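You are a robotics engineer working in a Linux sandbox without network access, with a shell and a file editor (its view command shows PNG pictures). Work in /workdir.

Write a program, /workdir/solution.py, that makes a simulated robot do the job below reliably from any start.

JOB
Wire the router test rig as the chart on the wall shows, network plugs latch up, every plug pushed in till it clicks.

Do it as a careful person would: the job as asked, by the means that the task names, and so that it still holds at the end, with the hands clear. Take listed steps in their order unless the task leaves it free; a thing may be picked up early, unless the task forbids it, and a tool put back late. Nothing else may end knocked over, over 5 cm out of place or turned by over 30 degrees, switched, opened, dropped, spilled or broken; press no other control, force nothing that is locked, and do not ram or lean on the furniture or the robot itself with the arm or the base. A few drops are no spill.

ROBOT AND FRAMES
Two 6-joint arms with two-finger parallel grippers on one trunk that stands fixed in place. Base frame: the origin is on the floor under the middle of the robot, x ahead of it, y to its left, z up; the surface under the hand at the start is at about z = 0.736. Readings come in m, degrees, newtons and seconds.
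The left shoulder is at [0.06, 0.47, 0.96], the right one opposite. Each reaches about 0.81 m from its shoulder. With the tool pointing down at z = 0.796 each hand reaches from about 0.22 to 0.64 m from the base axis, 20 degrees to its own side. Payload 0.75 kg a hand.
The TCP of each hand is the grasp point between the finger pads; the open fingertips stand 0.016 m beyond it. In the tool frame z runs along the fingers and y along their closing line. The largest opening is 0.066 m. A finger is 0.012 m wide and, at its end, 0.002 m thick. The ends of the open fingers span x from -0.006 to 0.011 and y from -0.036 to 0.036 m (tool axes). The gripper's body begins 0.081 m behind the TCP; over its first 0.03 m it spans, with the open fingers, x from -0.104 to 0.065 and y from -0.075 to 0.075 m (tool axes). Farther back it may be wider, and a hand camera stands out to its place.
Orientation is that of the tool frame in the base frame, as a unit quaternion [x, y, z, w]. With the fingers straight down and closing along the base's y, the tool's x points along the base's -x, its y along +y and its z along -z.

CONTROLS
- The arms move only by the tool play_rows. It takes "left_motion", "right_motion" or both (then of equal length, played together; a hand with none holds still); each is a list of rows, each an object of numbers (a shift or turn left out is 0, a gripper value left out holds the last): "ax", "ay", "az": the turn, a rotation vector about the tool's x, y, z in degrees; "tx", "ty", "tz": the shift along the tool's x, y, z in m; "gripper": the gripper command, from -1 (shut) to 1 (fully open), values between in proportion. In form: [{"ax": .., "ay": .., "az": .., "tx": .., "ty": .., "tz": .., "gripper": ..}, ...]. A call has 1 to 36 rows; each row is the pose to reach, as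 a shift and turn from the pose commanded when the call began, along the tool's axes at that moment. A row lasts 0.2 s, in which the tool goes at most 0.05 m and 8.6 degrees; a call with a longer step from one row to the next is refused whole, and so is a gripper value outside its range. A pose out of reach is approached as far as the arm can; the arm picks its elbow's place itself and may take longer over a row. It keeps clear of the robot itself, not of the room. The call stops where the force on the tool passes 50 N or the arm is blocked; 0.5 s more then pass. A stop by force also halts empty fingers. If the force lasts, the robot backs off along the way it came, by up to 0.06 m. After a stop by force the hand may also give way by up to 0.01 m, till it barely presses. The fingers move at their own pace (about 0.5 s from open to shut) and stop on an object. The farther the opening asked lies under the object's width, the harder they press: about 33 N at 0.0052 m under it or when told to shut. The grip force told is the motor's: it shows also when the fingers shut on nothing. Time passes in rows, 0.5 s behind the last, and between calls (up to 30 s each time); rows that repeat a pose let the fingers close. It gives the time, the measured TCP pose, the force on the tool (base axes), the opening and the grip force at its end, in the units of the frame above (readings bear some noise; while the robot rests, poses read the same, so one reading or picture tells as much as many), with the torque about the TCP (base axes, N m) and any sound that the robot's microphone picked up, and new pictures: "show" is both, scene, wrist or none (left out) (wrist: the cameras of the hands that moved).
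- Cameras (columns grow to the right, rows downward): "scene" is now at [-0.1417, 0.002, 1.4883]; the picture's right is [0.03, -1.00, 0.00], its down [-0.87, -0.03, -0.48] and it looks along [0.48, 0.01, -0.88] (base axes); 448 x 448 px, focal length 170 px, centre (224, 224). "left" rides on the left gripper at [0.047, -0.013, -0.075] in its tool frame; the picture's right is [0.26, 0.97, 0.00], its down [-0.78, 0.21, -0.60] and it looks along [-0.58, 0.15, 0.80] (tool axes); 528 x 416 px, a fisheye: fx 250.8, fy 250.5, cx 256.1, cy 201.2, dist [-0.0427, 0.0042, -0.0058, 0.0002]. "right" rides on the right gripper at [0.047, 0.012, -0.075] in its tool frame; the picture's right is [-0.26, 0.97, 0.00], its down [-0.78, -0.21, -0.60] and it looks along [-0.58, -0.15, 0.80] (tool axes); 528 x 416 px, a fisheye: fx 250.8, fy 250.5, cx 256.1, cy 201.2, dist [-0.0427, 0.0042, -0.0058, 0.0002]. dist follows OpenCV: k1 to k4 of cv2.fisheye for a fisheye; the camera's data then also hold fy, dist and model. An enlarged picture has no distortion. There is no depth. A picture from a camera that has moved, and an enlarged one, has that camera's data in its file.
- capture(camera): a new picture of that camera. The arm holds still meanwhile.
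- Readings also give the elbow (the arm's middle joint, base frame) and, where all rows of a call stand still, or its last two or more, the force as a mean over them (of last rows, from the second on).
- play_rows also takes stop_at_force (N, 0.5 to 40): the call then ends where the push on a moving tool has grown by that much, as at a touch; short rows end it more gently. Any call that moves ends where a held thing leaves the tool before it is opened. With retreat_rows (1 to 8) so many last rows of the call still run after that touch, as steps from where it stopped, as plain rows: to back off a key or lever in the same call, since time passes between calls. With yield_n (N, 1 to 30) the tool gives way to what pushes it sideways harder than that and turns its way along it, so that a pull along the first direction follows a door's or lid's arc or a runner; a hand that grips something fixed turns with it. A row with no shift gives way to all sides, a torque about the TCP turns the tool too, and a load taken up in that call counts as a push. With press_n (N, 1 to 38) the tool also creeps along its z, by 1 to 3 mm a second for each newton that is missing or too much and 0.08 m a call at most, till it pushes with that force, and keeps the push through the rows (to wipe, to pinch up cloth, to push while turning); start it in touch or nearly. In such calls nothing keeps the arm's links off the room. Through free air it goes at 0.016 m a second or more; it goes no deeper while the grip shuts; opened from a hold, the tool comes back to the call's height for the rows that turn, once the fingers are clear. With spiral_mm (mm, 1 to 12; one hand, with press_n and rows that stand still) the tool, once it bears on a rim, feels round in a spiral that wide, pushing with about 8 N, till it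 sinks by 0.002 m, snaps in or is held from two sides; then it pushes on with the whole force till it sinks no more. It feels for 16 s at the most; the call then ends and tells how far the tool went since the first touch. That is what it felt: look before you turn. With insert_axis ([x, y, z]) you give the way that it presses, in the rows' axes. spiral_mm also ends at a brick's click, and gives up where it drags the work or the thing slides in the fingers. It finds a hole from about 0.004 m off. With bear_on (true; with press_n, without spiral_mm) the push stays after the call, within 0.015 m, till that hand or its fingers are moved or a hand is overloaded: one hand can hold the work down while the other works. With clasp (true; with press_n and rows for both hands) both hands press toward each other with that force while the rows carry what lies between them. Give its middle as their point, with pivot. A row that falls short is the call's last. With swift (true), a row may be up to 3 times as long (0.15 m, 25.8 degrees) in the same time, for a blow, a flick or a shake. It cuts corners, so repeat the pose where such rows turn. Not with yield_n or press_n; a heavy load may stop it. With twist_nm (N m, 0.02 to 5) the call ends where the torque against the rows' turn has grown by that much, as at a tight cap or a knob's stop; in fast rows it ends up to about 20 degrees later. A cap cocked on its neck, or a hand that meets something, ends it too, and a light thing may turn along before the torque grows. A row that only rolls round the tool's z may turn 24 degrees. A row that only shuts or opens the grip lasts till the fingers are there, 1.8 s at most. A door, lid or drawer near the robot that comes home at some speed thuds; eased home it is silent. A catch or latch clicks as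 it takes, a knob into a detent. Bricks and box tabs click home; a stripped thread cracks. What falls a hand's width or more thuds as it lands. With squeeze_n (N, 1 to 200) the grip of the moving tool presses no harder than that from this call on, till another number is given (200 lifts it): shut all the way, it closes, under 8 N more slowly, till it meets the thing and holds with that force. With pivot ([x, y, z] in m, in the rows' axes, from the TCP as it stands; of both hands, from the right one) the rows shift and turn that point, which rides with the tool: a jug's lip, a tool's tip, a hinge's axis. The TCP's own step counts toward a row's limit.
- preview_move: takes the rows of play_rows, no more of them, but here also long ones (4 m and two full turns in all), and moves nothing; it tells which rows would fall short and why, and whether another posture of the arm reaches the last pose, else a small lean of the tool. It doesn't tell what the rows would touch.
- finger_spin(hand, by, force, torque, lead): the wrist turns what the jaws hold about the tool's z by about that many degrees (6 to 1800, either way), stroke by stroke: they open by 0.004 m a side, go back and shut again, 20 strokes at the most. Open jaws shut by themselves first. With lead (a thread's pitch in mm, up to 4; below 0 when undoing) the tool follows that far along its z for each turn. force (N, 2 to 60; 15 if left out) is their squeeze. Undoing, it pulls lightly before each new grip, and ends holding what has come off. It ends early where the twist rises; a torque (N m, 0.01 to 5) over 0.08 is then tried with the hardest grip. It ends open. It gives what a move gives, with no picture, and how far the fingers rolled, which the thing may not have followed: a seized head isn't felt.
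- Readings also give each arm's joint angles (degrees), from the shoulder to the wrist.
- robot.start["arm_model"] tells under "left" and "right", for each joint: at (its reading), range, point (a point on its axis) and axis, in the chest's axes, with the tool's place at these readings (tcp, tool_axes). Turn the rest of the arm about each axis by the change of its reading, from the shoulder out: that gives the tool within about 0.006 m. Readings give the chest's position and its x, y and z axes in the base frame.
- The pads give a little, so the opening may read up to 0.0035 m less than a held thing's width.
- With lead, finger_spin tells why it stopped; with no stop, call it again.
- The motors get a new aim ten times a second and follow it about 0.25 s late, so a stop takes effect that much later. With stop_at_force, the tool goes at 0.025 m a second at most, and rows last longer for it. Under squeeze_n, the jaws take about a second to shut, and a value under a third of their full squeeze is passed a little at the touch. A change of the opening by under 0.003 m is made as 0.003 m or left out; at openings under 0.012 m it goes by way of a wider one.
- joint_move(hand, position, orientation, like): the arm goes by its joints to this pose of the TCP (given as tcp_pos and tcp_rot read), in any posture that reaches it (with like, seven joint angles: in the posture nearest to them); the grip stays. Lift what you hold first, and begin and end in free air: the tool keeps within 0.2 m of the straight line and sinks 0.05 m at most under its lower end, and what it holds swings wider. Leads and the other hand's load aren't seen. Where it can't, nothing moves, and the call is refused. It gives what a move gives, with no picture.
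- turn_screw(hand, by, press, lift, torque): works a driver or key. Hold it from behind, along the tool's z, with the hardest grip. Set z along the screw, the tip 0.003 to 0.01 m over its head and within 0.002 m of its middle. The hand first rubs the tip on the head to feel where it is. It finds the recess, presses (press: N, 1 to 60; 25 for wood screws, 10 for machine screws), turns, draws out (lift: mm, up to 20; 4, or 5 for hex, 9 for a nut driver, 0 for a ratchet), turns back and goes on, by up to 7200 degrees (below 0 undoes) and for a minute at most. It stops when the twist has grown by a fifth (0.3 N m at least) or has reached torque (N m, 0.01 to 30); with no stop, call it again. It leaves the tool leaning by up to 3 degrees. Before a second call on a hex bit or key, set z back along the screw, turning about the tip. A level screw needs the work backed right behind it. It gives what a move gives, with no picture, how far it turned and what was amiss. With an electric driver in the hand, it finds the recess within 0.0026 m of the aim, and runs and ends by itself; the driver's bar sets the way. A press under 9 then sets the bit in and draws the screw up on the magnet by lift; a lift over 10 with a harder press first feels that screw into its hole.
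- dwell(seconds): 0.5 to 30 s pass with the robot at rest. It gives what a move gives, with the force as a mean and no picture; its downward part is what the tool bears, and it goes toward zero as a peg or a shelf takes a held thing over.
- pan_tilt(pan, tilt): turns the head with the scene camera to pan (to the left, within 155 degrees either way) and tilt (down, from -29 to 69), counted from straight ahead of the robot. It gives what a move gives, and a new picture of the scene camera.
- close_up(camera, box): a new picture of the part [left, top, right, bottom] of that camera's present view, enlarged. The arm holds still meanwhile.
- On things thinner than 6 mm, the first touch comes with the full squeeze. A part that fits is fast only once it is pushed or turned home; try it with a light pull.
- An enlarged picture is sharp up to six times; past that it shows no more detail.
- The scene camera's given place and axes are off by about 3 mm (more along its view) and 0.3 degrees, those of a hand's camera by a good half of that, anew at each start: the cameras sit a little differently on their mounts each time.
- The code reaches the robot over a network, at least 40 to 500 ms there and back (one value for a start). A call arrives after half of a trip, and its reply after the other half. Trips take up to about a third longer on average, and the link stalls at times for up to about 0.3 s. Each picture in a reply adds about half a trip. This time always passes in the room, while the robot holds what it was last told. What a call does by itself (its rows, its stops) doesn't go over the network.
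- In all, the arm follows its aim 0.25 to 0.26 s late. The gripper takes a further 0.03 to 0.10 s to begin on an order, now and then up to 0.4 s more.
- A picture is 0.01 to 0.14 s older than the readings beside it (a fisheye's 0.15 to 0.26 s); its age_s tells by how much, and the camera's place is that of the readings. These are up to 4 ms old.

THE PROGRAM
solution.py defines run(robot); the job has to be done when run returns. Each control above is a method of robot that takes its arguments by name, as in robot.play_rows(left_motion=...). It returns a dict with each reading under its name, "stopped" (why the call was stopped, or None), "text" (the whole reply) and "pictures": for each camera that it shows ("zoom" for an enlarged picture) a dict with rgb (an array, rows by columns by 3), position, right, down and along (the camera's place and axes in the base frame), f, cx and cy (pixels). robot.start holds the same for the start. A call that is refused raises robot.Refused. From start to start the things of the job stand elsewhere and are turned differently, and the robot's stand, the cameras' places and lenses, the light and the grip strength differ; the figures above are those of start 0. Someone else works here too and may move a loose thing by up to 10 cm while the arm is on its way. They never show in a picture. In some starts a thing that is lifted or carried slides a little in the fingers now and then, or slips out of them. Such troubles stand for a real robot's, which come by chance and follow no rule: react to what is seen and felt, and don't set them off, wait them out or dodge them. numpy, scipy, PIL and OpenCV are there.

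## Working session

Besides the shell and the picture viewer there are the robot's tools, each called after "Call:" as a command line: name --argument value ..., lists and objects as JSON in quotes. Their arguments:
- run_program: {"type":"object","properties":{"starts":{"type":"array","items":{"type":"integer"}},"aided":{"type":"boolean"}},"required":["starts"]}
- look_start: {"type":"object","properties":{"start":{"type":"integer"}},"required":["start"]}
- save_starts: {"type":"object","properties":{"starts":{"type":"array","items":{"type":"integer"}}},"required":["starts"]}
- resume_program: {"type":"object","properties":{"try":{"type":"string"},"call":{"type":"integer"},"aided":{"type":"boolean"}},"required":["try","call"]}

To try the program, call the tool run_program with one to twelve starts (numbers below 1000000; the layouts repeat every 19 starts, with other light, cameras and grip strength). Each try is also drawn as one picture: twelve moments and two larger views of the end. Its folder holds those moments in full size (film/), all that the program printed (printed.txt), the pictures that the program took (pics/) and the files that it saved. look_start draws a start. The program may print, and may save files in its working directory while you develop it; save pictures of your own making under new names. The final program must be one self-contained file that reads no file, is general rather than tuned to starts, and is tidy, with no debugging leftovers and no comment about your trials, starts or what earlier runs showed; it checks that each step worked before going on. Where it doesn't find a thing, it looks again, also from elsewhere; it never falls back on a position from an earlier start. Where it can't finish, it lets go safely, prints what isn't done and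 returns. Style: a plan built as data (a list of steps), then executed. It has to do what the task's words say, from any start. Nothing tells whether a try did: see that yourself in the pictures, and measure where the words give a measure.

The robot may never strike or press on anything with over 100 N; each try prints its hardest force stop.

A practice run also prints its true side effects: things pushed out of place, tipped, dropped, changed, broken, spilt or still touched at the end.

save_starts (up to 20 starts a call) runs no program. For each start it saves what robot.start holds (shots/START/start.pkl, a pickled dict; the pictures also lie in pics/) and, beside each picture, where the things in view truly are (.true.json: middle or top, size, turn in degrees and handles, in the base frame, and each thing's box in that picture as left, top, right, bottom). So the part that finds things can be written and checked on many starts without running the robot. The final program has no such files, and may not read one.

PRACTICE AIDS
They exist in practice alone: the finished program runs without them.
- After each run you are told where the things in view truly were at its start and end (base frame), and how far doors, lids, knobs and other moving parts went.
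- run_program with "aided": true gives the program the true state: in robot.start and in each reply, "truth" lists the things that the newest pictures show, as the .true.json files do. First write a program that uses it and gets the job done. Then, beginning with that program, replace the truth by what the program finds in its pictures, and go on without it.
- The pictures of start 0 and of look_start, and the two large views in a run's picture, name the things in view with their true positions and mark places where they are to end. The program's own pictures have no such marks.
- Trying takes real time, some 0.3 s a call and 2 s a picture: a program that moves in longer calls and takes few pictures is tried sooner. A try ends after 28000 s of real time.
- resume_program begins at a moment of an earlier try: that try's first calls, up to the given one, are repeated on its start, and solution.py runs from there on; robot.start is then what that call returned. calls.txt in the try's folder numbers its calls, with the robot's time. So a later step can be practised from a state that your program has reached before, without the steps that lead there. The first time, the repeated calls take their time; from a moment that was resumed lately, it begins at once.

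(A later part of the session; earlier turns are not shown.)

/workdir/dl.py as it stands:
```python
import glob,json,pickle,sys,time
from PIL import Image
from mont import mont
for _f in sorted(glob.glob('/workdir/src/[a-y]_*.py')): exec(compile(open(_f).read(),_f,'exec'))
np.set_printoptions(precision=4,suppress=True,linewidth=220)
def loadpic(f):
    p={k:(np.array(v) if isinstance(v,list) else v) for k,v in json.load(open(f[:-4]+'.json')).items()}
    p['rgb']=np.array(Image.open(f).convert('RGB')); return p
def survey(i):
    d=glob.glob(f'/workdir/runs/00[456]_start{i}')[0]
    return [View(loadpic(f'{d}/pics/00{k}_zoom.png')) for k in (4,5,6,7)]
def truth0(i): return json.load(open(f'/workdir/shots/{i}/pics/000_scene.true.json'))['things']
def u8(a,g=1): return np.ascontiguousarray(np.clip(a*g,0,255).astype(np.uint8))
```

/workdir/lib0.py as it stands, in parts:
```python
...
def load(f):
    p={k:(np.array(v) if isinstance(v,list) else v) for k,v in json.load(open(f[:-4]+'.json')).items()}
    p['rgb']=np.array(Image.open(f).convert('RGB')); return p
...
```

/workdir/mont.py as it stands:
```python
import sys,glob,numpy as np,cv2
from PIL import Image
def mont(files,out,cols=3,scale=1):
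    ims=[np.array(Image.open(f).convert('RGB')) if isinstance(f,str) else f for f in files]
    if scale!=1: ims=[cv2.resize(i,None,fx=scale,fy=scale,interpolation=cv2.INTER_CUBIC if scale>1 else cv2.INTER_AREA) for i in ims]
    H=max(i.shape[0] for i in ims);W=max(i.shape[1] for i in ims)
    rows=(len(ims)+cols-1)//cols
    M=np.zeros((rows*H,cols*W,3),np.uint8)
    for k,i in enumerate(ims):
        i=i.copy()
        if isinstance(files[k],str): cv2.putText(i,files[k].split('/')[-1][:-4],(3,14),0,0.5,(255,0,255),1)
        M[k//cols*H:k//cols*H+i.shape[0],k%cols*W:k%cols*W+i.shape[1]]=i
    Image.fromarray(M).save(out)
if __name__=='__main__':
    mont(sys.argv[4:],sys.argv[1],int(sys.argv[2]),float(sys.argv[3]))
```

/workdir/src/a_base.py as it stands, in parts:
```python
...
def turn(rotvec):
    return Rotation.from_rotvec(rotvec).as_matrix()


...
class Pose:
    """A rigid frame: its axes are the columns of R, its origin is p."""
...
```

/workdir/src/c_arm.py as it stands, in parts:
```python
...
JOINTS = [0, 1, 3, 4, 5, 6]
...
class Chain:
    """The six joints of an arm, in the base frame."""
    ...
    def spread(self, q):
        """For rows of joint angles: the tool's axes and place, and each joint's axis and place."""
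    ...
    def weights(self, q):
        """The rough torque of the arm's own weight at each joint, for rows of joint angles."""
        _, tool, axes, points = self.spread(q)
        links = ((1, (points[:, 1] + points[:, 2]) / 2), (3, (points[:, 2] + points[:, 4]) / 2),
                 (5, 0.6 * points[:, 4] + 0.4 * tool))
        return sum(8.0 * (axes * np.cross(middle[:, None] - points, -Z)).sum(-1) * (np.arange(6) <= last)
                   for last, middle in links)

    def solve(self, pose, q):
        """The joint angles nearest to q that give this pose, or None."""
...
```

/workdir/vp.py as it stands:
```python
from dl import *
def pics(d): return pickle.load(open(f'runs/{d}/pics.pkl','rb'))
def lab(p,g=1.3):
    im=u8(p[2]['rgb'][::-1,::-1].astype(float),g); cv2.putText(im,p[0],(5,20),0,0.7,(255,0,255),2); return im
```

View /workdir/tmp/a.png

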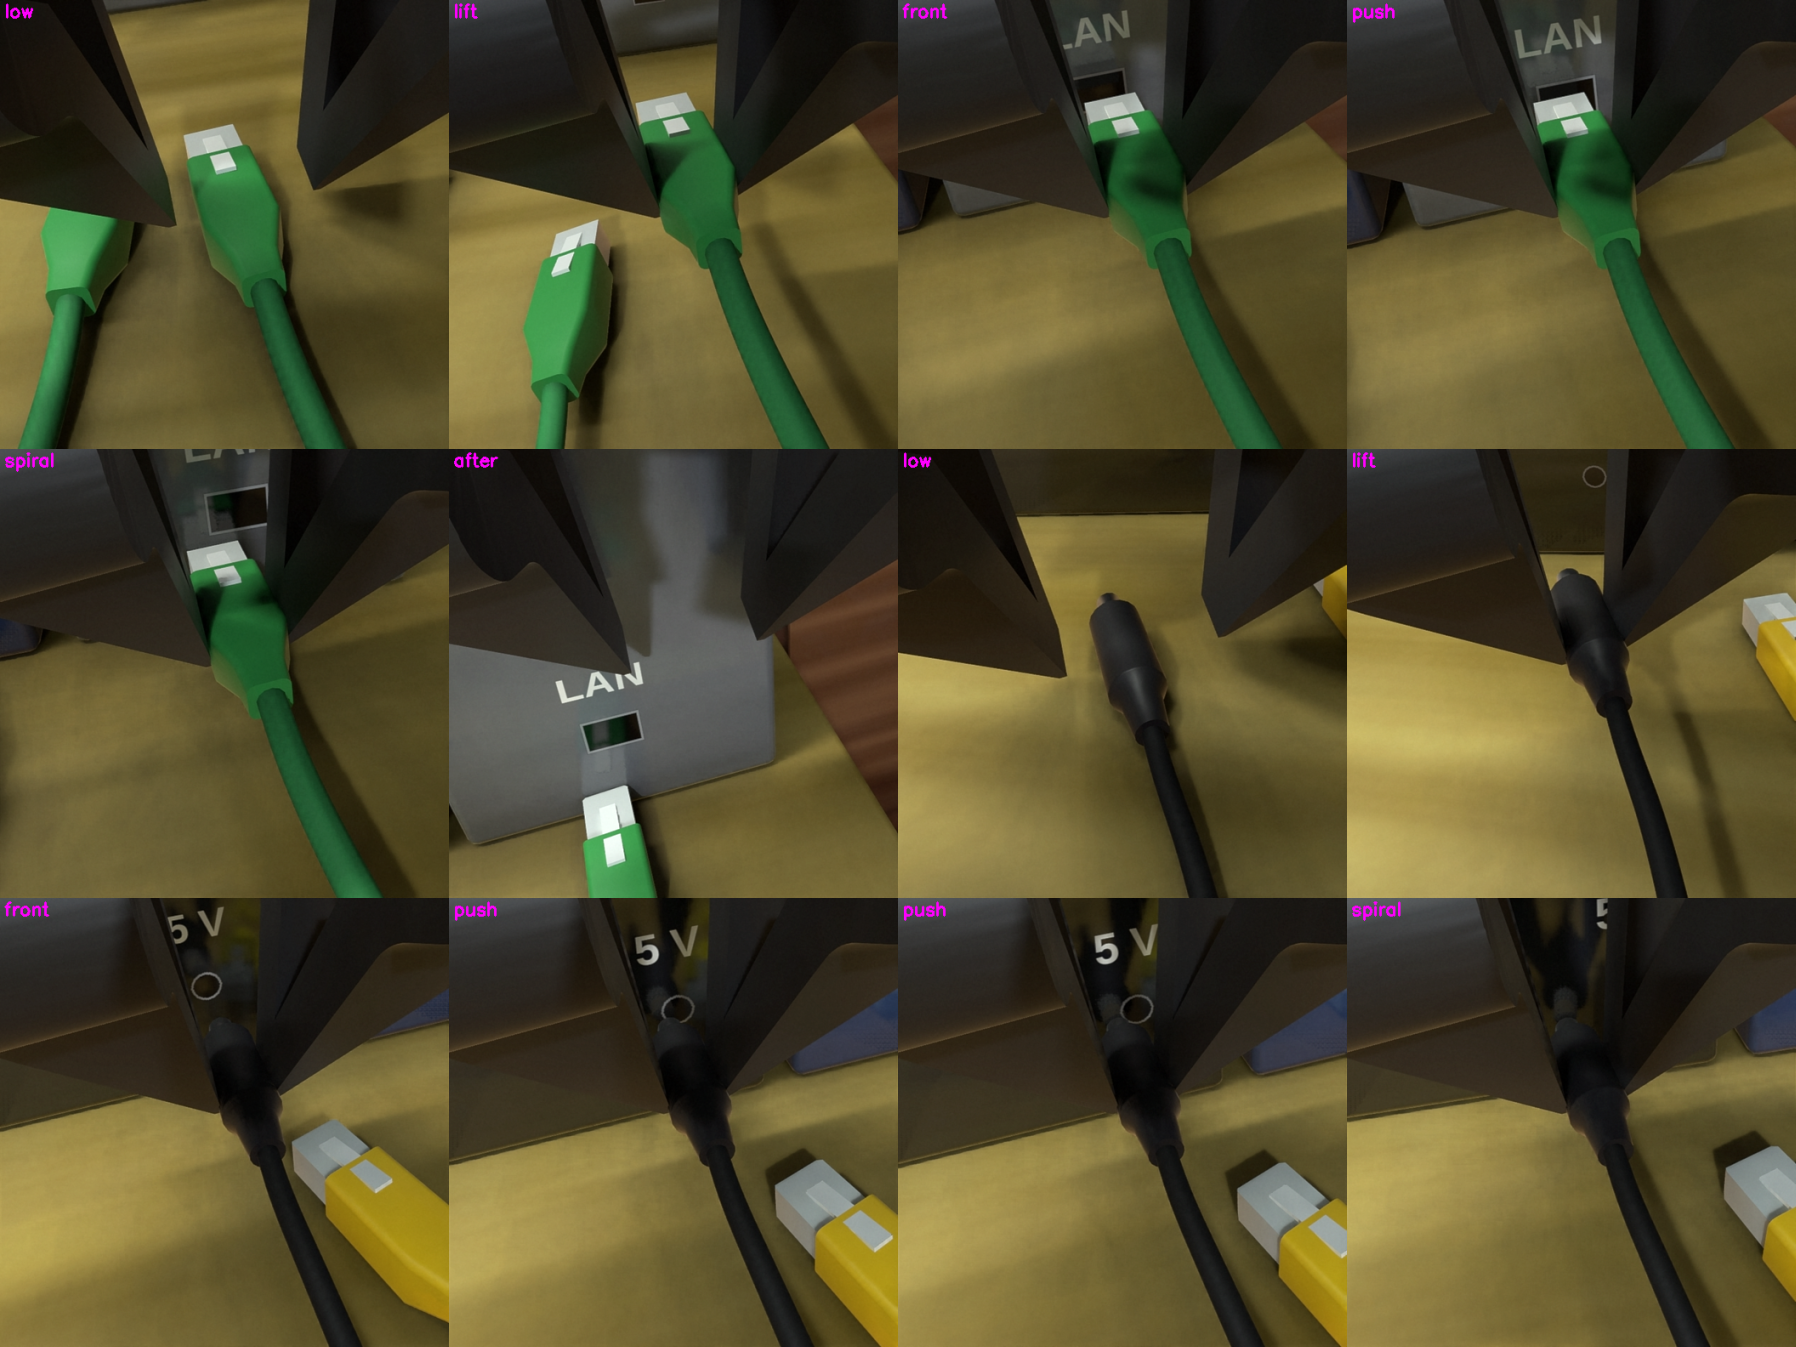

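```bash
cd /workdir
cat > tmp/fric.py <<'EOF'
from dl import *
import matplotlib
EOF
python3 tmp/fric.py 2>&1 | tail -1
cat > tmp/fric.py <<'EOF'
from dl import *
def series(d,st,hand):
    start=pickle.load(open(f'shots/{st}/start.pkl','rb')); ch=Chain(start['arm_model'][hand],np.array([0,0,0.96])); out=[]; cmd=None
    for i,name,k,r in pickle.load(open(f'runs/{d}/log.pkl','rb')):
        if 'clock' not in r: continue
        rd=Pose(Rotation.from_quat(r[hand+'_tcp_rot']).as_matrix(),np.array(r[hand+'_tcp_pos']))
        if name=='joint_move' and k['hand']==hand: cmd=Pose(Rotation.from_quat(k['orientation']).as_matrix(),np.array(k['position']))
        elif name=='play_rows' and hand+'_motion' in k:
            if k.get('press_n'): break
            w=k[hand+'_motion'][-1]; cmd=cmd@Pose(turn(np.radians([w['ax'],w['ay'],w['az']])),np.array([w['tx'],w['ty'],w['tz']]))
        else: continue
        q=np.radians(r[hand+'_joint angles'])[JOINTS]; qr=ch.solve(rd,q); qc=ch.solve(cmd,q)
        if qc is None: break
        _,p,A,P=(a[0] for a in ch.spread(qr[None])); Jm=np.c_[np.cross(A,p-P),A].T
        tau=-Jm.T@np.r_[r[hand+'_wrist_force'],r[hand+'_ft_torque']]
        out.append((i,qc,qr,tau,ch.weights(qr[None])[0],q))
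    return out
if __name__=='__main__':
    S=series('009_start0',0,'right'); qp=S[0]
    for s in S[1:]:
        if s[0]>44: print(s[0],'dcmd',np.degrees(s[1]-qp[1]).round(2),'dq',np.degrees(s[2]-qp[2]).round(2),'e',np.degrees(s[1]-s[2]).round(2),'tau',s[3].round(2))
        qp=s
    E=np.array([s[1]-s[2] for s in S]); T=np.array([s[3] for s in S]); W=np.array([s[4] for s in S])
    for j in range(6):
        A=np.c_[T[:,j],W[:,j],np.ones(len(T))]; c=np.linalg.lstsq(A,np.degrees(E[:,j]),rcond=None)[0]; print(j,c,(np.degrees(E[:,j])-A@c).std())
EOF
python3 tmp/fric.py
```

```text
ModuleNotFoundError: No module named 'matplotlib'
45 dcmd [ 0.18 -0.11 -0.1  -0.75  0.04  0.8 ] dq [ 0.02  0.07 -0.01 -0.83  0.08  0.56] e [ 0.01 -0.48 -0.57 -0.09  0.14  0.34] tau [ 0.23  0.99 -0.15  0.06 -0.27  0.05]
46 dcmd [ 0.16 -0.18 -0.09  0.07 -0.04  0.25] dq [ 0.02 -0.03  0.02 -0.67  0.05  1.11] e [ 0.15 -0.62 -0.69  0.65  0.05 -0.52] tau [ 0.11  0.57 -0.92 -0.09 -0.33  0.02]
47 dcmd [ 0.14 -0.14 -0.12  0.74 -0.08 -0.86] dq [-0.08  0.03  0.01  1.29 -0.18 -1.48] e [ 0.37 -0.8  -0.81  0.1   0.15  0.1 ] tau [ 0.31 -0.8  -2.06 -0.29 -0.65 -0.06]
48 dcmd [ 0.22 -0.17 -0.12 -0.55  0.1   0.62] dq [ 0.12  0.02 -0.1  -0.84  0.13  0.75] e [ 0.47 -0.99 -0.83  0.39  0.12 -0.02] tau [ 0.74 -0.86 -0.59 -0.02 -0.26  0.01]
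51 dcmd [ 0.09  3.34 -0.14 -9.03 -1.62  9.65] dq [ 0.18  2.51 -0.13 -9.52 -1.54 10.54] e [ 0.37 -0.15 -0.84  0.89  0.05 -0.91] tau [ 0.74  0.79 -0.73 -0.   -0.73  0.05]
52 dcmd [-0.1   0.86  0.01  0.29 -0.07 -0.68] dq [-0.04  0.89 -0.08  0.64 -0.15 -0.96] e [ 0.32 -0.19 -0.75  0.54  0.12 -0.62] tau [ 0.44  0.28 -1.82 -0.22 -0.58 -0.03]
54 dcmd [-0.01  0.38 -0.03 -1.01 -0.12  1.05] dq [-0.    0.42  0.04 -0.8  -0.04  0.62] e [ 0.31 -0.24 -0.82  0.32  0.03 -0.19] tau [ 0.62  0.44 -1.6  -0.13 -0.76  0.04]
55 dcmd [-0.01  0.38 -0.03 -1.02 -0.12  1.06] dq [ 0.01  0.38 -0.07 -0.77  0.01  0.81] e [ 0.28 -0.24 -0.79  0.07 -0.09  0.05] tau [ 0.31  1.3  -1.08 -0.09 -0.67  0.02]
56 dcmd [-0.01  0.38 -0.04 -1.02 -0.11  1.06] dq [-0.03  0.44 -0.04 -1.33 -0.21  1.5 ] e [ 0.3  -0.3  -0.79  0.38  0.01 -0.38] tau [ 0.5   0.7  -1.63 -0.12 -0.79  0.05]
57 dcmd [-0.01  0.38 -0.04 -1.03 -0.1   1.07] dq [ 0.05  0.23 -0.08 -0.78 -0.    0.72] e [ 0.24 -0.15 -0.75  0.14 -0.09 -0.03] tau [-0.37  1.57 -1.24 -0.06 -0.39  0.13]
58 dcmd [-0.01  0.38 -0.04 -1.04 -0.1   1.08] dq [ 0.1   0.06 -0.04 -0.37  0.08  0.45] e [ 0.12  0.17 -0.75 -0.54 -0.27  0.6 ] tau [-0.34  3.28 -2.1  -0.08 -0.6   0.22]
59 dcmd [ 0.01 -0.38  0.04  1.04  0.1  -1.08] dq [ 0.01 -0.02  0.04 -0.03  0.05  0.27] e [ 0.13 -0.2  -0.75  0.54 -0.22 -0.75] tau [ 0.01  1.73 -3.48 -0.38 -0.67  0.04]
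60 dcmd [ 0. -0. -0.  0.  0. -0.] dq [ 0.17  0.1  -0.26  0.44 -0.21 -0.61] e [-0.04 -0.3  -0.49  0.09 -0.01 -0.14] tau [-0.04  1.56 -0.87 -0.16 -0.47 -0.05]
62 dcmd [  0.28  -7.37   0.22  18.65   3.27 -19.47] dq [  0.11  -6.41  -0.06  18.34   3.34 -18.65] e [ 0.13 -1.26 -0.21  0.4  -0.08 -0.95] tau [ 0.2  -1.34  1.02  0.09  0.6  -0.05]
64 dcmd [ -8.17   8.98 -17.47  14.08   5.25 -16.29] dq [ -7.79   8.24 -16.9   14.31   5.04 -17.16] e [-0.25 -0.52 -0.78  0.17  0.13 -0.09] tau [-0.01  0.13 -2.42 -0.32 -1.   -0.03]
65 dcmd [-2.26  4.03 -4.42  0.92 -0.08 -2.08] dq [-2.36  4.02 -4.44  0.91  0.15 -1.95] e [-0.15 -0.51 -0.76  0.19 -0.1  -0.22] tau [ 0.17 -0.29 -2.63 -0.36 -1.26 -0.07]
66 dcmd [ 0.09  0.02  0.05 -0.12 -0.25 -0.03] dq [-0.02  0.1  -0.2   0.2  -0.01 -0.09] e [-0.03 -0.59 -0.51 -0.14 -0.34 -0.15] tau [ 0.37 -0.28 -3.03 -0.32 -1.36 -0.01]
67 dcmd [ 0.11 -0.08  0.26 -0.33 -0.24  0.07] dq [ 0.01 -0.03  0.04  0.19 -0.26 -0.33] e [ 0.07 -0.64 -0.29 -0.66 -0.31  0.26] tau [ 0.41  0.23 -1.46 -0.25 -0.71 -0.12]
68 dcmd [ 0.1  -0.04  0.22 -0.52  0.03  0.41] dq [ 0.02 -0.02  0.08 -0.36 -0.1   0.24] e [ 0.15 -0.66 -0.15 -0.82 -0.18  0.43] tau [ 0.08  0.31 -0.14 -0.12 -0.11 -0.1 ]
69 dcmd [ 0.09 -0.02  0.14 -0.15  0.13  0.16] dq [ 0.    0.01 -0.02 -0.26  0.04 -0.01] e [ 0.24 -0.69  0.01 -0.71 -0.09  0.6 ] tau [0.14 1.35 1.19 0.22 0.14 0.04]
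70 dcmd [ 0.08 -0.03  0.16  0.11  0.09  0.17] dq [ 0.07  0.05  0.2  -0.46  0.35  0.67] e [ 0.25 -0.76 -0.04 -0.14 -0.34  0.1 ] tau [ 0.53 -0.05 -1.07 -0.02 -0.56  0.03]
73 dcmd [-0.16  0.2  -0.42  0.35  0.1  -0.52] dq [-0.02  0.02 -0.06  0.52  0.2  -0.52] e [ 0.1  -0.59 -0.4  -0.32 -0.45  0.1 ] tau [ 0.48  0.13 -2.79 -0.31 -1.31 -0.04]
74 dcmd [-0.16  0.2  -0.42  0.35  0.1  -0.52] dq [-0.03  0.06 -0.16  0.23 -0.07 -0.35] e [-0.02 -0.45 -0.66 -0.2  -0.28 -0.07] tau [ 0.93 -0.02 -2.93 -0.3  -1.45 -0.08]
75 dcmd [-0.16  0.2  -0.42  0.34  0.1  -0.52] dq [-0.    0.29 -0.4   0.16  0.06 -0.29] e [-0.18 -0.55 -0.68 -0.01 -0.23 -0.3 ] tau [ 0.36 -0.73 -3.2  -0.38 -1.3  -0.04]
77 dcmd [-0.16  0.2  -0.42  0.34  0.1  -0.51] dq [ 0.04  0.23 -0.48  0.6   0.2  -0.8 ] e [-0.38 -0.58 -0.61 -0.27 -0.33 -0.01] tau [-0.03 -0.57 -2.96 -0.42 -1.15 -0.06]
78 dcmd [-0.16  0.2  -0.42  0.34  0.1  -0.51] dq [-0.11  0.08 -0.43  0.47  0.22 -0.62] e [-0.42 -0.46 -0.6  -0.4  -0.45  0.1 ] tau [ 0.02 -0.11 -2.54 -0.38 -1.1  -0.08]
79 dcmd [-0.16  0.2  -0.42  0.34  0.11 -0.51] dq [-0.13  0.23 -0.39  0.    0.03 -0.17] e [-0.45 -0.49 -0.64 -0.06 -0.38 -0.25] tau [ 0.16  0.02 -2.52 -0.35 -1.15 -0.09]
81 dcmd [-0.16  0.2  -0.43  0.34  0.11 -0.51] dq [-0.27  0.13 -0.31  0.56  0.05 -0.9 ] e [-0.34 -0.42 -0.76 -0.28 -0.31  0.14] tau [ 0.2  -0.36 -3.06 -0.34 -1.38 -0.02]
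82 dcmd [-0.16  0.2  -0.43  0.34  0.11 -0.5 ] dq [-0.01  0.39 -0.65  0.22  0.33 -0.19] e [-0.49 -0.61 -0.53 -0.16 -0.53 -0.17] tau [-0.02  0.23 -2.52 -0.36 -1.15 -0.07]
83 dcmd [-0.15  0.2  -0.43  0.34  0.11 -0.5 ] dq [-0.02  0.16 -0.18  0.26  0.05 -0.26] e [-0.62 -0.57 -0.78 -0.08 -0.46 -0.41] tau [ 0.05 -0.42 -4.09 -0.52 -1.78 -0.04]
85 dcmd [-0.15  0.2  -0.43  0.34  0.12 -0.5 ] dq [-0.04  0.02 -0.09  0.32  0.08 -0.34] e [-0.73 -0.39 -1.12 -0.07 -0.43 -0.56] tau [-0.97  0.65 -2.6  -0.47 -1.34 -0.06]
86 dcmd [-0.15  0.2  -0.44  0.33  0.12 -0.5 ] dq [-0.09  0.02 -0.15  0.73  0.11 -0.98] e [-0.79 -0.21 -1.4  -0.46 -0.42 -0.08] tau [-0.52  0.65 -4.95 -0.67 -2.34 -0.07]
87 dcmd [-0.15  0.2  -0.44  0.33  0.12 -0.5 ] dq [-0.    0.05 -0.14  0.26  0.2  -0.4 ] e [-0.94 -0.05 -1.69 -0.39 -0.5  -0.17] tau [-1.11  0.7  -5.85 -0.89 -2.65 -0.09]
89 dcmd [-0.15  0.2  -0.44  0.33  0.12 -0.49] dq [ 0.02  0.06 -0.17  0.25  0.24 -0.26] e [-1.11  0.09 -1.96 -0.3  -0.61 -0.41] tau [-1.26  1.09 -6.5  -0.96 -3.06 -0.08]
90 dcmd [-0.15  0.2  -0.44  0.33  0.13 -0.49] dq [ 0.02  0.72 -0.45  0.62 -0.03 -0.45] e [-1.28 -0.43 -1.96 -0.59 -0.45 -0.45] tau [-1.1  -1.09 -6.93 -1.03 -3.01 -0.07]
91 dcmd [-0.15  0.2  -0.44  0.33  0.13 -0.49] dq [ 0.09  0.27 -0.23  0.1   0.11 -0.25] e [-1.51 -0.49 -2.17 -0.36 -0.43 -0.69] tau [-1.85 -1.82 -7.23 -1.23 -2.71 -0.08]
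93 dcmd [-0.15  0.2  -0.45  0.33  0.13 -0.49] dq [-0.    0.22 -0.27  0.39  0.23 -0.39] e [-1.66 -0.51 -2.35 -0.42 -0.52 -0.79] tau [-1.79 -1.94 -8.27 -1.32 -3.22 -0.07]
95 dcmd [ 0.6  -0.8   1.77 -1.34 -0.53  1.98] dq [ 0.12  0.01  0.19 -0.94 -0.23  1.12] e [-1.18 -1.33 -0.77 -0.81 -0.82  0.07] tau [-2.24 -0.12  0.14 -0.4   0.37 -0.05]
0 [ 0.4968  0.     -0.1866] 0.30184508333845855
1 [ 0.2573  0.0425 -0.8342] 0.33058426545971
2 [ 0.1897  0.035  -0.4837] 0.26873022741463837
3 [ 0.4965 -1.6624  0.299 ] 0.33911941660502587
4 [ 0.0479 -1.672  -0.0645] 0.2186587463987482
5 [   1.4782 2600.3439   -0.51  ] 0.34841891761899224
```

```bash
cd /workdir; ls; wc -l src/*.py
```

```text
dl.py
lib0.py
mont.py
pics
runs
shots
solution.py
src
start0
tmp
vp.py
  160 src/a_base.py
  118 src/b_rig.py
  212 src/c_arm.py
   43 src/dev.py
   72 src/z_exp.py
  605 total
```

```bash
cd /workdir; cat src/a_base.py src/b_rig.py
```

```text
"""Wires the router test rig as the chart on the wall shows.

The head camera reads the chart and finds the rig and the leads. Each plug is then taken from
the bench and led into its socket under the eye of the hand's own camera. Places are kept in
the rig's frame: x into the devices, y to the left along their fronts, z up from the bench.
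"""
import itertools
from dataclasses import dataclass, field

import cv2
import numpy as np
from scipy import ndimage
from scipy.optimize import least_squares, minimize
from scipy.spatial.transform import Rotation

MM = 0.001
X, Y, Z = np.eye(3)


# ---------------------------------------------------------------- geometry

def unit(v):
    return v / np.linalg.norm(v, axis=-1, keepdims=True)


def turn(rotvec):
    return Rotation.from_rotvec(rotvec).as_matrix()


def rotvec(matrix):
    return Rotation.from_matrix(matrix).as_rotvec()


def heading(yaw):
    return np.array([np.cos(yaw), np.sin(yaw), 0.0])


def wrap(angle):
    return (angle + np.pi) % (2 * np.pi) - np.pi


@dataclass
class Pose:
    """A rigid frame: its axes are the columns of R, its origin is p."""
    R: np.ndarray
    p: np.ndarray

    def __matmul__(self, other):
        return Pose(self.R @ other.R, self.R @ other.p + self.p)

    def __call__(self, points):
        return np.asarray(points) @ self.R.T + self.p

    def inverse(self):
        return Pose(self.R.T, -self.R.T @ self.p)

    def local(self, points):
        return (np.asarray(points) - self.p) @ self.R

    def shifted(self, shift):
        return Pose(self.R, self.p + shift)

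    def nudged(self, six):
        """This frame shifted by six[:3] and turned about its origin by six[3:]."""
        return Pose(turn(six[3:]) @ self.R, self.p + six[:3])


class View:
    """A picture with its camera. Pixel centres lie at whole numbers."""

    def __init__(self, picture, pose=None):
        self.picture = picture
        self.rgb = np.asarray(picture["rgb"], np.float32)
        self.focal = np.array([picture["f"], picture.get("fy", picture["f"])])
        self.centre = np.array([picture["cx"], picture["cy"]]) - 0.5
        self.dist = picture.get("dist") if picture.get("model") == "fisheye" else None
        axes = np.column_stack([picture["right"], picture["down"], picture["along"]])
        self.pose = pose or Pose(Rotation.from_matrix(axes).as_matrix(), np.array(picture["position"]))

    def seen_from(self, pose):
        return View(self.picture, pose)

    def pixels(self, local):
        """Where points given in the camera's own axes show."""
        if self.dist is None:
            return local[..., :2] / np.maximum(local[..., 2:], 1e-6) * self.focal + self.centre
        radius = np.maximum(np.linalg.norm(local[..., :2], axis=-1, keepdims=True), 1e-9)
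        angle = np.minimum(np.arctan2(radius, local[..., 2:]), 1.4)
        return local[..., :2] / radius * self._bend(angle) * self.focal + self.centre

    def _bend(self, angle):
        return angle * (1 + sum(k * angle ** (2 * i + 2) for i, k in enumerate(self.dist)))

    def project(self, points):
        return self.pixels(self.pose.local(points))

    def rays(self, pixels):
        flat = (np.asarray(pixels, float) - self.centre) / self.focal
        if self.dist is None:
            return unit(np.concatenate([flat, np.ones_like(flat[..., :1])], -1)) @ self.pose.R.T
        bent = np.maximum(np.linalg.norm(flat, axis=-1, keepdims=True), 1e-9)
        angles = np.linspace(0, 1.4, 400)
        angle = np.interp(bent, self._bend(angles), angles)
        return np.concatenate([flat / bent * np.sin(angle), np.cos(angle)], -1) @ self.pose.R.T

    def on_plane(self, pixels, normal, offset):
        rays = self.rays(pixels)
        return self.pose.p + rays * ((offset - self.pose.p @ normal) / (rays @ normal))[..., None]

    def shows(self, pixels, margin=1):
        height, width = self.rgb.shape[:2]
        inside = ((pixels >= margin) & (pixels <= [width - 1 - margin, height - 1 - margin])).all(-1)
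        if self.dist is not None:
            inside &= np.linalg.norm(pixels - self.centre, axis=-1) < self.focal[0] - margin
        return inside

    def sample(self, points, image=None):
        """Colours at a grid of points, and which of these are in the picture."""
        pixels = self.project(points).astype(np.float32)
        image = self.rgb if image is None else image
        colours = cv2.remap(image, pixels[..., 0], pixels[..., 1], cv2.INTER_LINEAR,
                            borderMode=cv2.BORDER_REPLICATE)
        return colours, self.shows(pixels)


def grid(centre, across, down, size, step):
    """A flat grid of points round centre, size = (width, height)."""
    columns, rows = (np.arange(-round(s / 2 / step), round(s / 2 / step) + 1) * step for s in size)
    return np.asarray(centre) + columns[None, :, None] * across + rows[:, None, None] * down


def mosaic(views, points):
    """Colours at a grid of points, each from the view that has it nearest its middle."""
    colours = np.zeros(points.shape, np.float32)
    best = np.full(points.shape[:2], np.inf)
    for view in views:
        sampled, inside = view.sample(points)
        off = np.abs(view.project(points) - np.array(view.rgb.shape[1::-1]) / 2).max(-1)
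        better = inside & (off < best)
        colours[better], best[better] = sampled[better], off[better]
    return colours, np.isfinite(best)


def blur(image, sigma):
    return cv2.GaussianBlur(image, (0, 0), sigma)


def log_grey(rgb):
    return np.log(rgb.mean(-1) + 12)


def peak(scores):
    """The highest score and its place (column, row) from the middle, to a fraction of a cell."""
    row, column = np.unravel_index(np.argmax(scores), scores.shape)
    if not (0 < row < scores.shape[0] - 1 and 0 < column < scores.shape[1] - 1):
        return -1.0, np.zeros(2)
    place = np.array([column, row], float) - (np.array(scores.shape[::-1]) - 1) / 2
    for k, (a, b, c) in enumerate((scores[row, column - 1:column + 2], scores[row - 1:row + 2, column])):
        place[k] += 0.5 * (a - c) / min(a - 2 * b + c, -1e-9)
    return float(scores[row, column]), place


# ---------------------------------------------------------------- the rig

@dataclass(frozen=True)
class Device:
    left: float
    right: float
    height: float
    shade: float


@dataclass(frozen=True)
class Socket:
    name: str
    kind: str
    y: float
    device: int

    @property
    def centre(self):
        return np.array([0.0, self.y, SOCKET_HEIGHT])


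SOCKET_HEIGHT = 28 * MM
DEVICES = (Device(0.310, 0.226, 0.060, 0.85), Device(0.216, 0.066, 0.056, 0.9),
           Device(0.056, -0.056, 0.072, 0.2), Device(-0.066, -0.216, 0.056, 0.28),
           Device(-0.226, -0.310, 0.110, 0.42))
SOCKETS = (Socket("modem LAN", "network", 0.2870, 0), Socket("modem 9 V", "power", 0.2490, 0),
           Socket("router WAN", "network", 0.1930, 1), Socket("router LAN 1", "network", 0.1590, 1),
           Socket("router LAN 2", "network", 0.1250, 1), Socket("router 12 V", "power", 0.0890, 1),
           Socket("power unit 9 V", "power", 0.0360, 2), Socket("power unit 12 V", "power", 0.0, 2),
           Socket("power unit 5 V", "power", -0.0360, 2), Socket("switch 5 V", "power", -0.0890, 3),
           Socket("switch 1", "network", -0.1250, 3), Socket("switch 2", "network", -0.1590, 3),
           Socket("switch 3", "network", -0.1930, 3), Socket("disk station LAN", "network", -0.2680, 4))
LABEL_HEIGHT = 44.5 * MM
NETWORK_MOUTH = (6.6 * MM, 4.8 * MM)
POWER_MOUTH = 3.3 * MM
MOUTH_RIM = 0.6 * MM
BENCH_GUESS = 0.736


def outside_mouth(socket, points):
    """How far points of the front face lie outside a socket's mouth."""
    off = np.abs(points[..., 1:] - socket.centre[1:])
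    if socket.kind == "power":
        return np.linalg.norm(off, axis=-1) - POWER_MOUTH
    return (off - NETWORK_MOUTH).max(-1)


def drawn_front(points, step):
    """The brightness that the devices' fronts are expected to have at these points."""
    image = np.full(points.shape[:2], 0.3, np.float32)
    for device in DEVICES:
        image[(points[..., 1] < device.left) & (points[..., 1] > device.right)] = device.shade
    for socket in SOCKETS:
        out = outside_mouth(socket, points)
        for edge, shade in ((MOUTH_RIM, 0.5), (0.0, 0.14)):
            image += np.clip(0.5 + (edge - out) / step, 0, 1).astype(np.float32) * (shade - image)
    return np.log(image)


def match(image, template):
    return peak(cv2.matchTemplate(image.astype(np.float32), template.astype(np.float32), cv2.TM_CCOEFF_NORMED))


def rough_rig(views):
    """Searches the bench for the row of sockets; gives the rig's frame in the base frame."""
    step, best = 1.5 * MM, (-1.0, None)
    front = grid([0, 0, SOCKET_HEIGHT - 4 * MM], -Y, -Z, (0.62, 0.028), step)
    template = blur(drawn_front(front, step), 1.0)
    template = template - 0.8 * blur(template, 6)
    middle = np.array([0.48, 0.06, BENCH_GUESS + SOCKET_HEIGHT - 4 * MM])
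    level = blur(log_grey(mosaic(views, grid(middle, -Y, -X, (1.1, 0.6), MM))[0]), 0.8)
    for yaw in np.radians(np.arange(-20, 20.1, 0.5)):
        ahead, left = heading(yaw), heading(yaw + np.pi / 2)
        off = grid(np.zeros(3), -left, -0.82 * ahead, (1.0, 0.3), step).astype(np.float32) / MM
        image = cv2.remap(level, 550 - off[..., 1], 300 - off[..., 0], cv2.INTER_LINEAR)
        score, place = match(image - 0.8 * blur(image, 6), template)
        if score > best[0]:
            origin = middle - step * (place[0] * left + place[1] * 0.82 * ahead)
            best = score, Pose(turn(yaw * Z), np.array([origin[0], origin[1], BENCH_GUESS]))
    return best


def socket_sightings(views, reach):
    """Where each socket shows in views that are placed in the rig's frame."""
    step, sightings = 0.4 * MM, []
    for socket in SOCKETS:
        size = np.array([22, 17] if socket.kind == "network" else [15, 15]) * MM
        template = drawn_front(grid(socket.centre, -Y, -Z, size, step), step)
        template = cv2.GaussianBlur(template, (0, 0), sigmaX=1.1, sigmaY=1.6)
        for view in views:
            colours, inside = view.sample(grid(socket.centre, -Y, -Z, size + 2 * reach, step))
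            score, place = match(log_grey(colours), template)
            if inside.all() and score > 0.55:
                sightings.append((socket, view, view.project(socket.centre - step * np.array([0, *place]))))
    return sightings


def find_rig(views):
    """The rig's frame in the base frame as the head camera has it, or None."""
    score, rig = rough_rig(views)
    if score < 0.4:
        return None
    for reach in (9 * MM, 3 * MM):
        sightings = socket_sightings([view.seen_from(rig.inverse() @ view.pose) for view in views], reach)

        def misses(q):
            moved = Pose(np.eye(3), np.zeros(3)).nudged(q)
            off = [view.project(moved(socket.centre)) - seen for socket, view, seen in sightings]
            return np.r_[np.ravel(off) / 0.3, q[2] / 0.02, q[3] / 0.003, q[4] / 0.0001]

        if len({socket for socket, _, _ in sightings}) < 9:
            return None
        fit = least_squares(misses, np.zeros(6), loss="soft_l1", x_scale=0.01)
        rig = rig @ Pose(np.eye(3), np.zeros(3)).nudged(fit.x)
    return rig if np.median(np.abs(fit.fun)) < 2 else None
```

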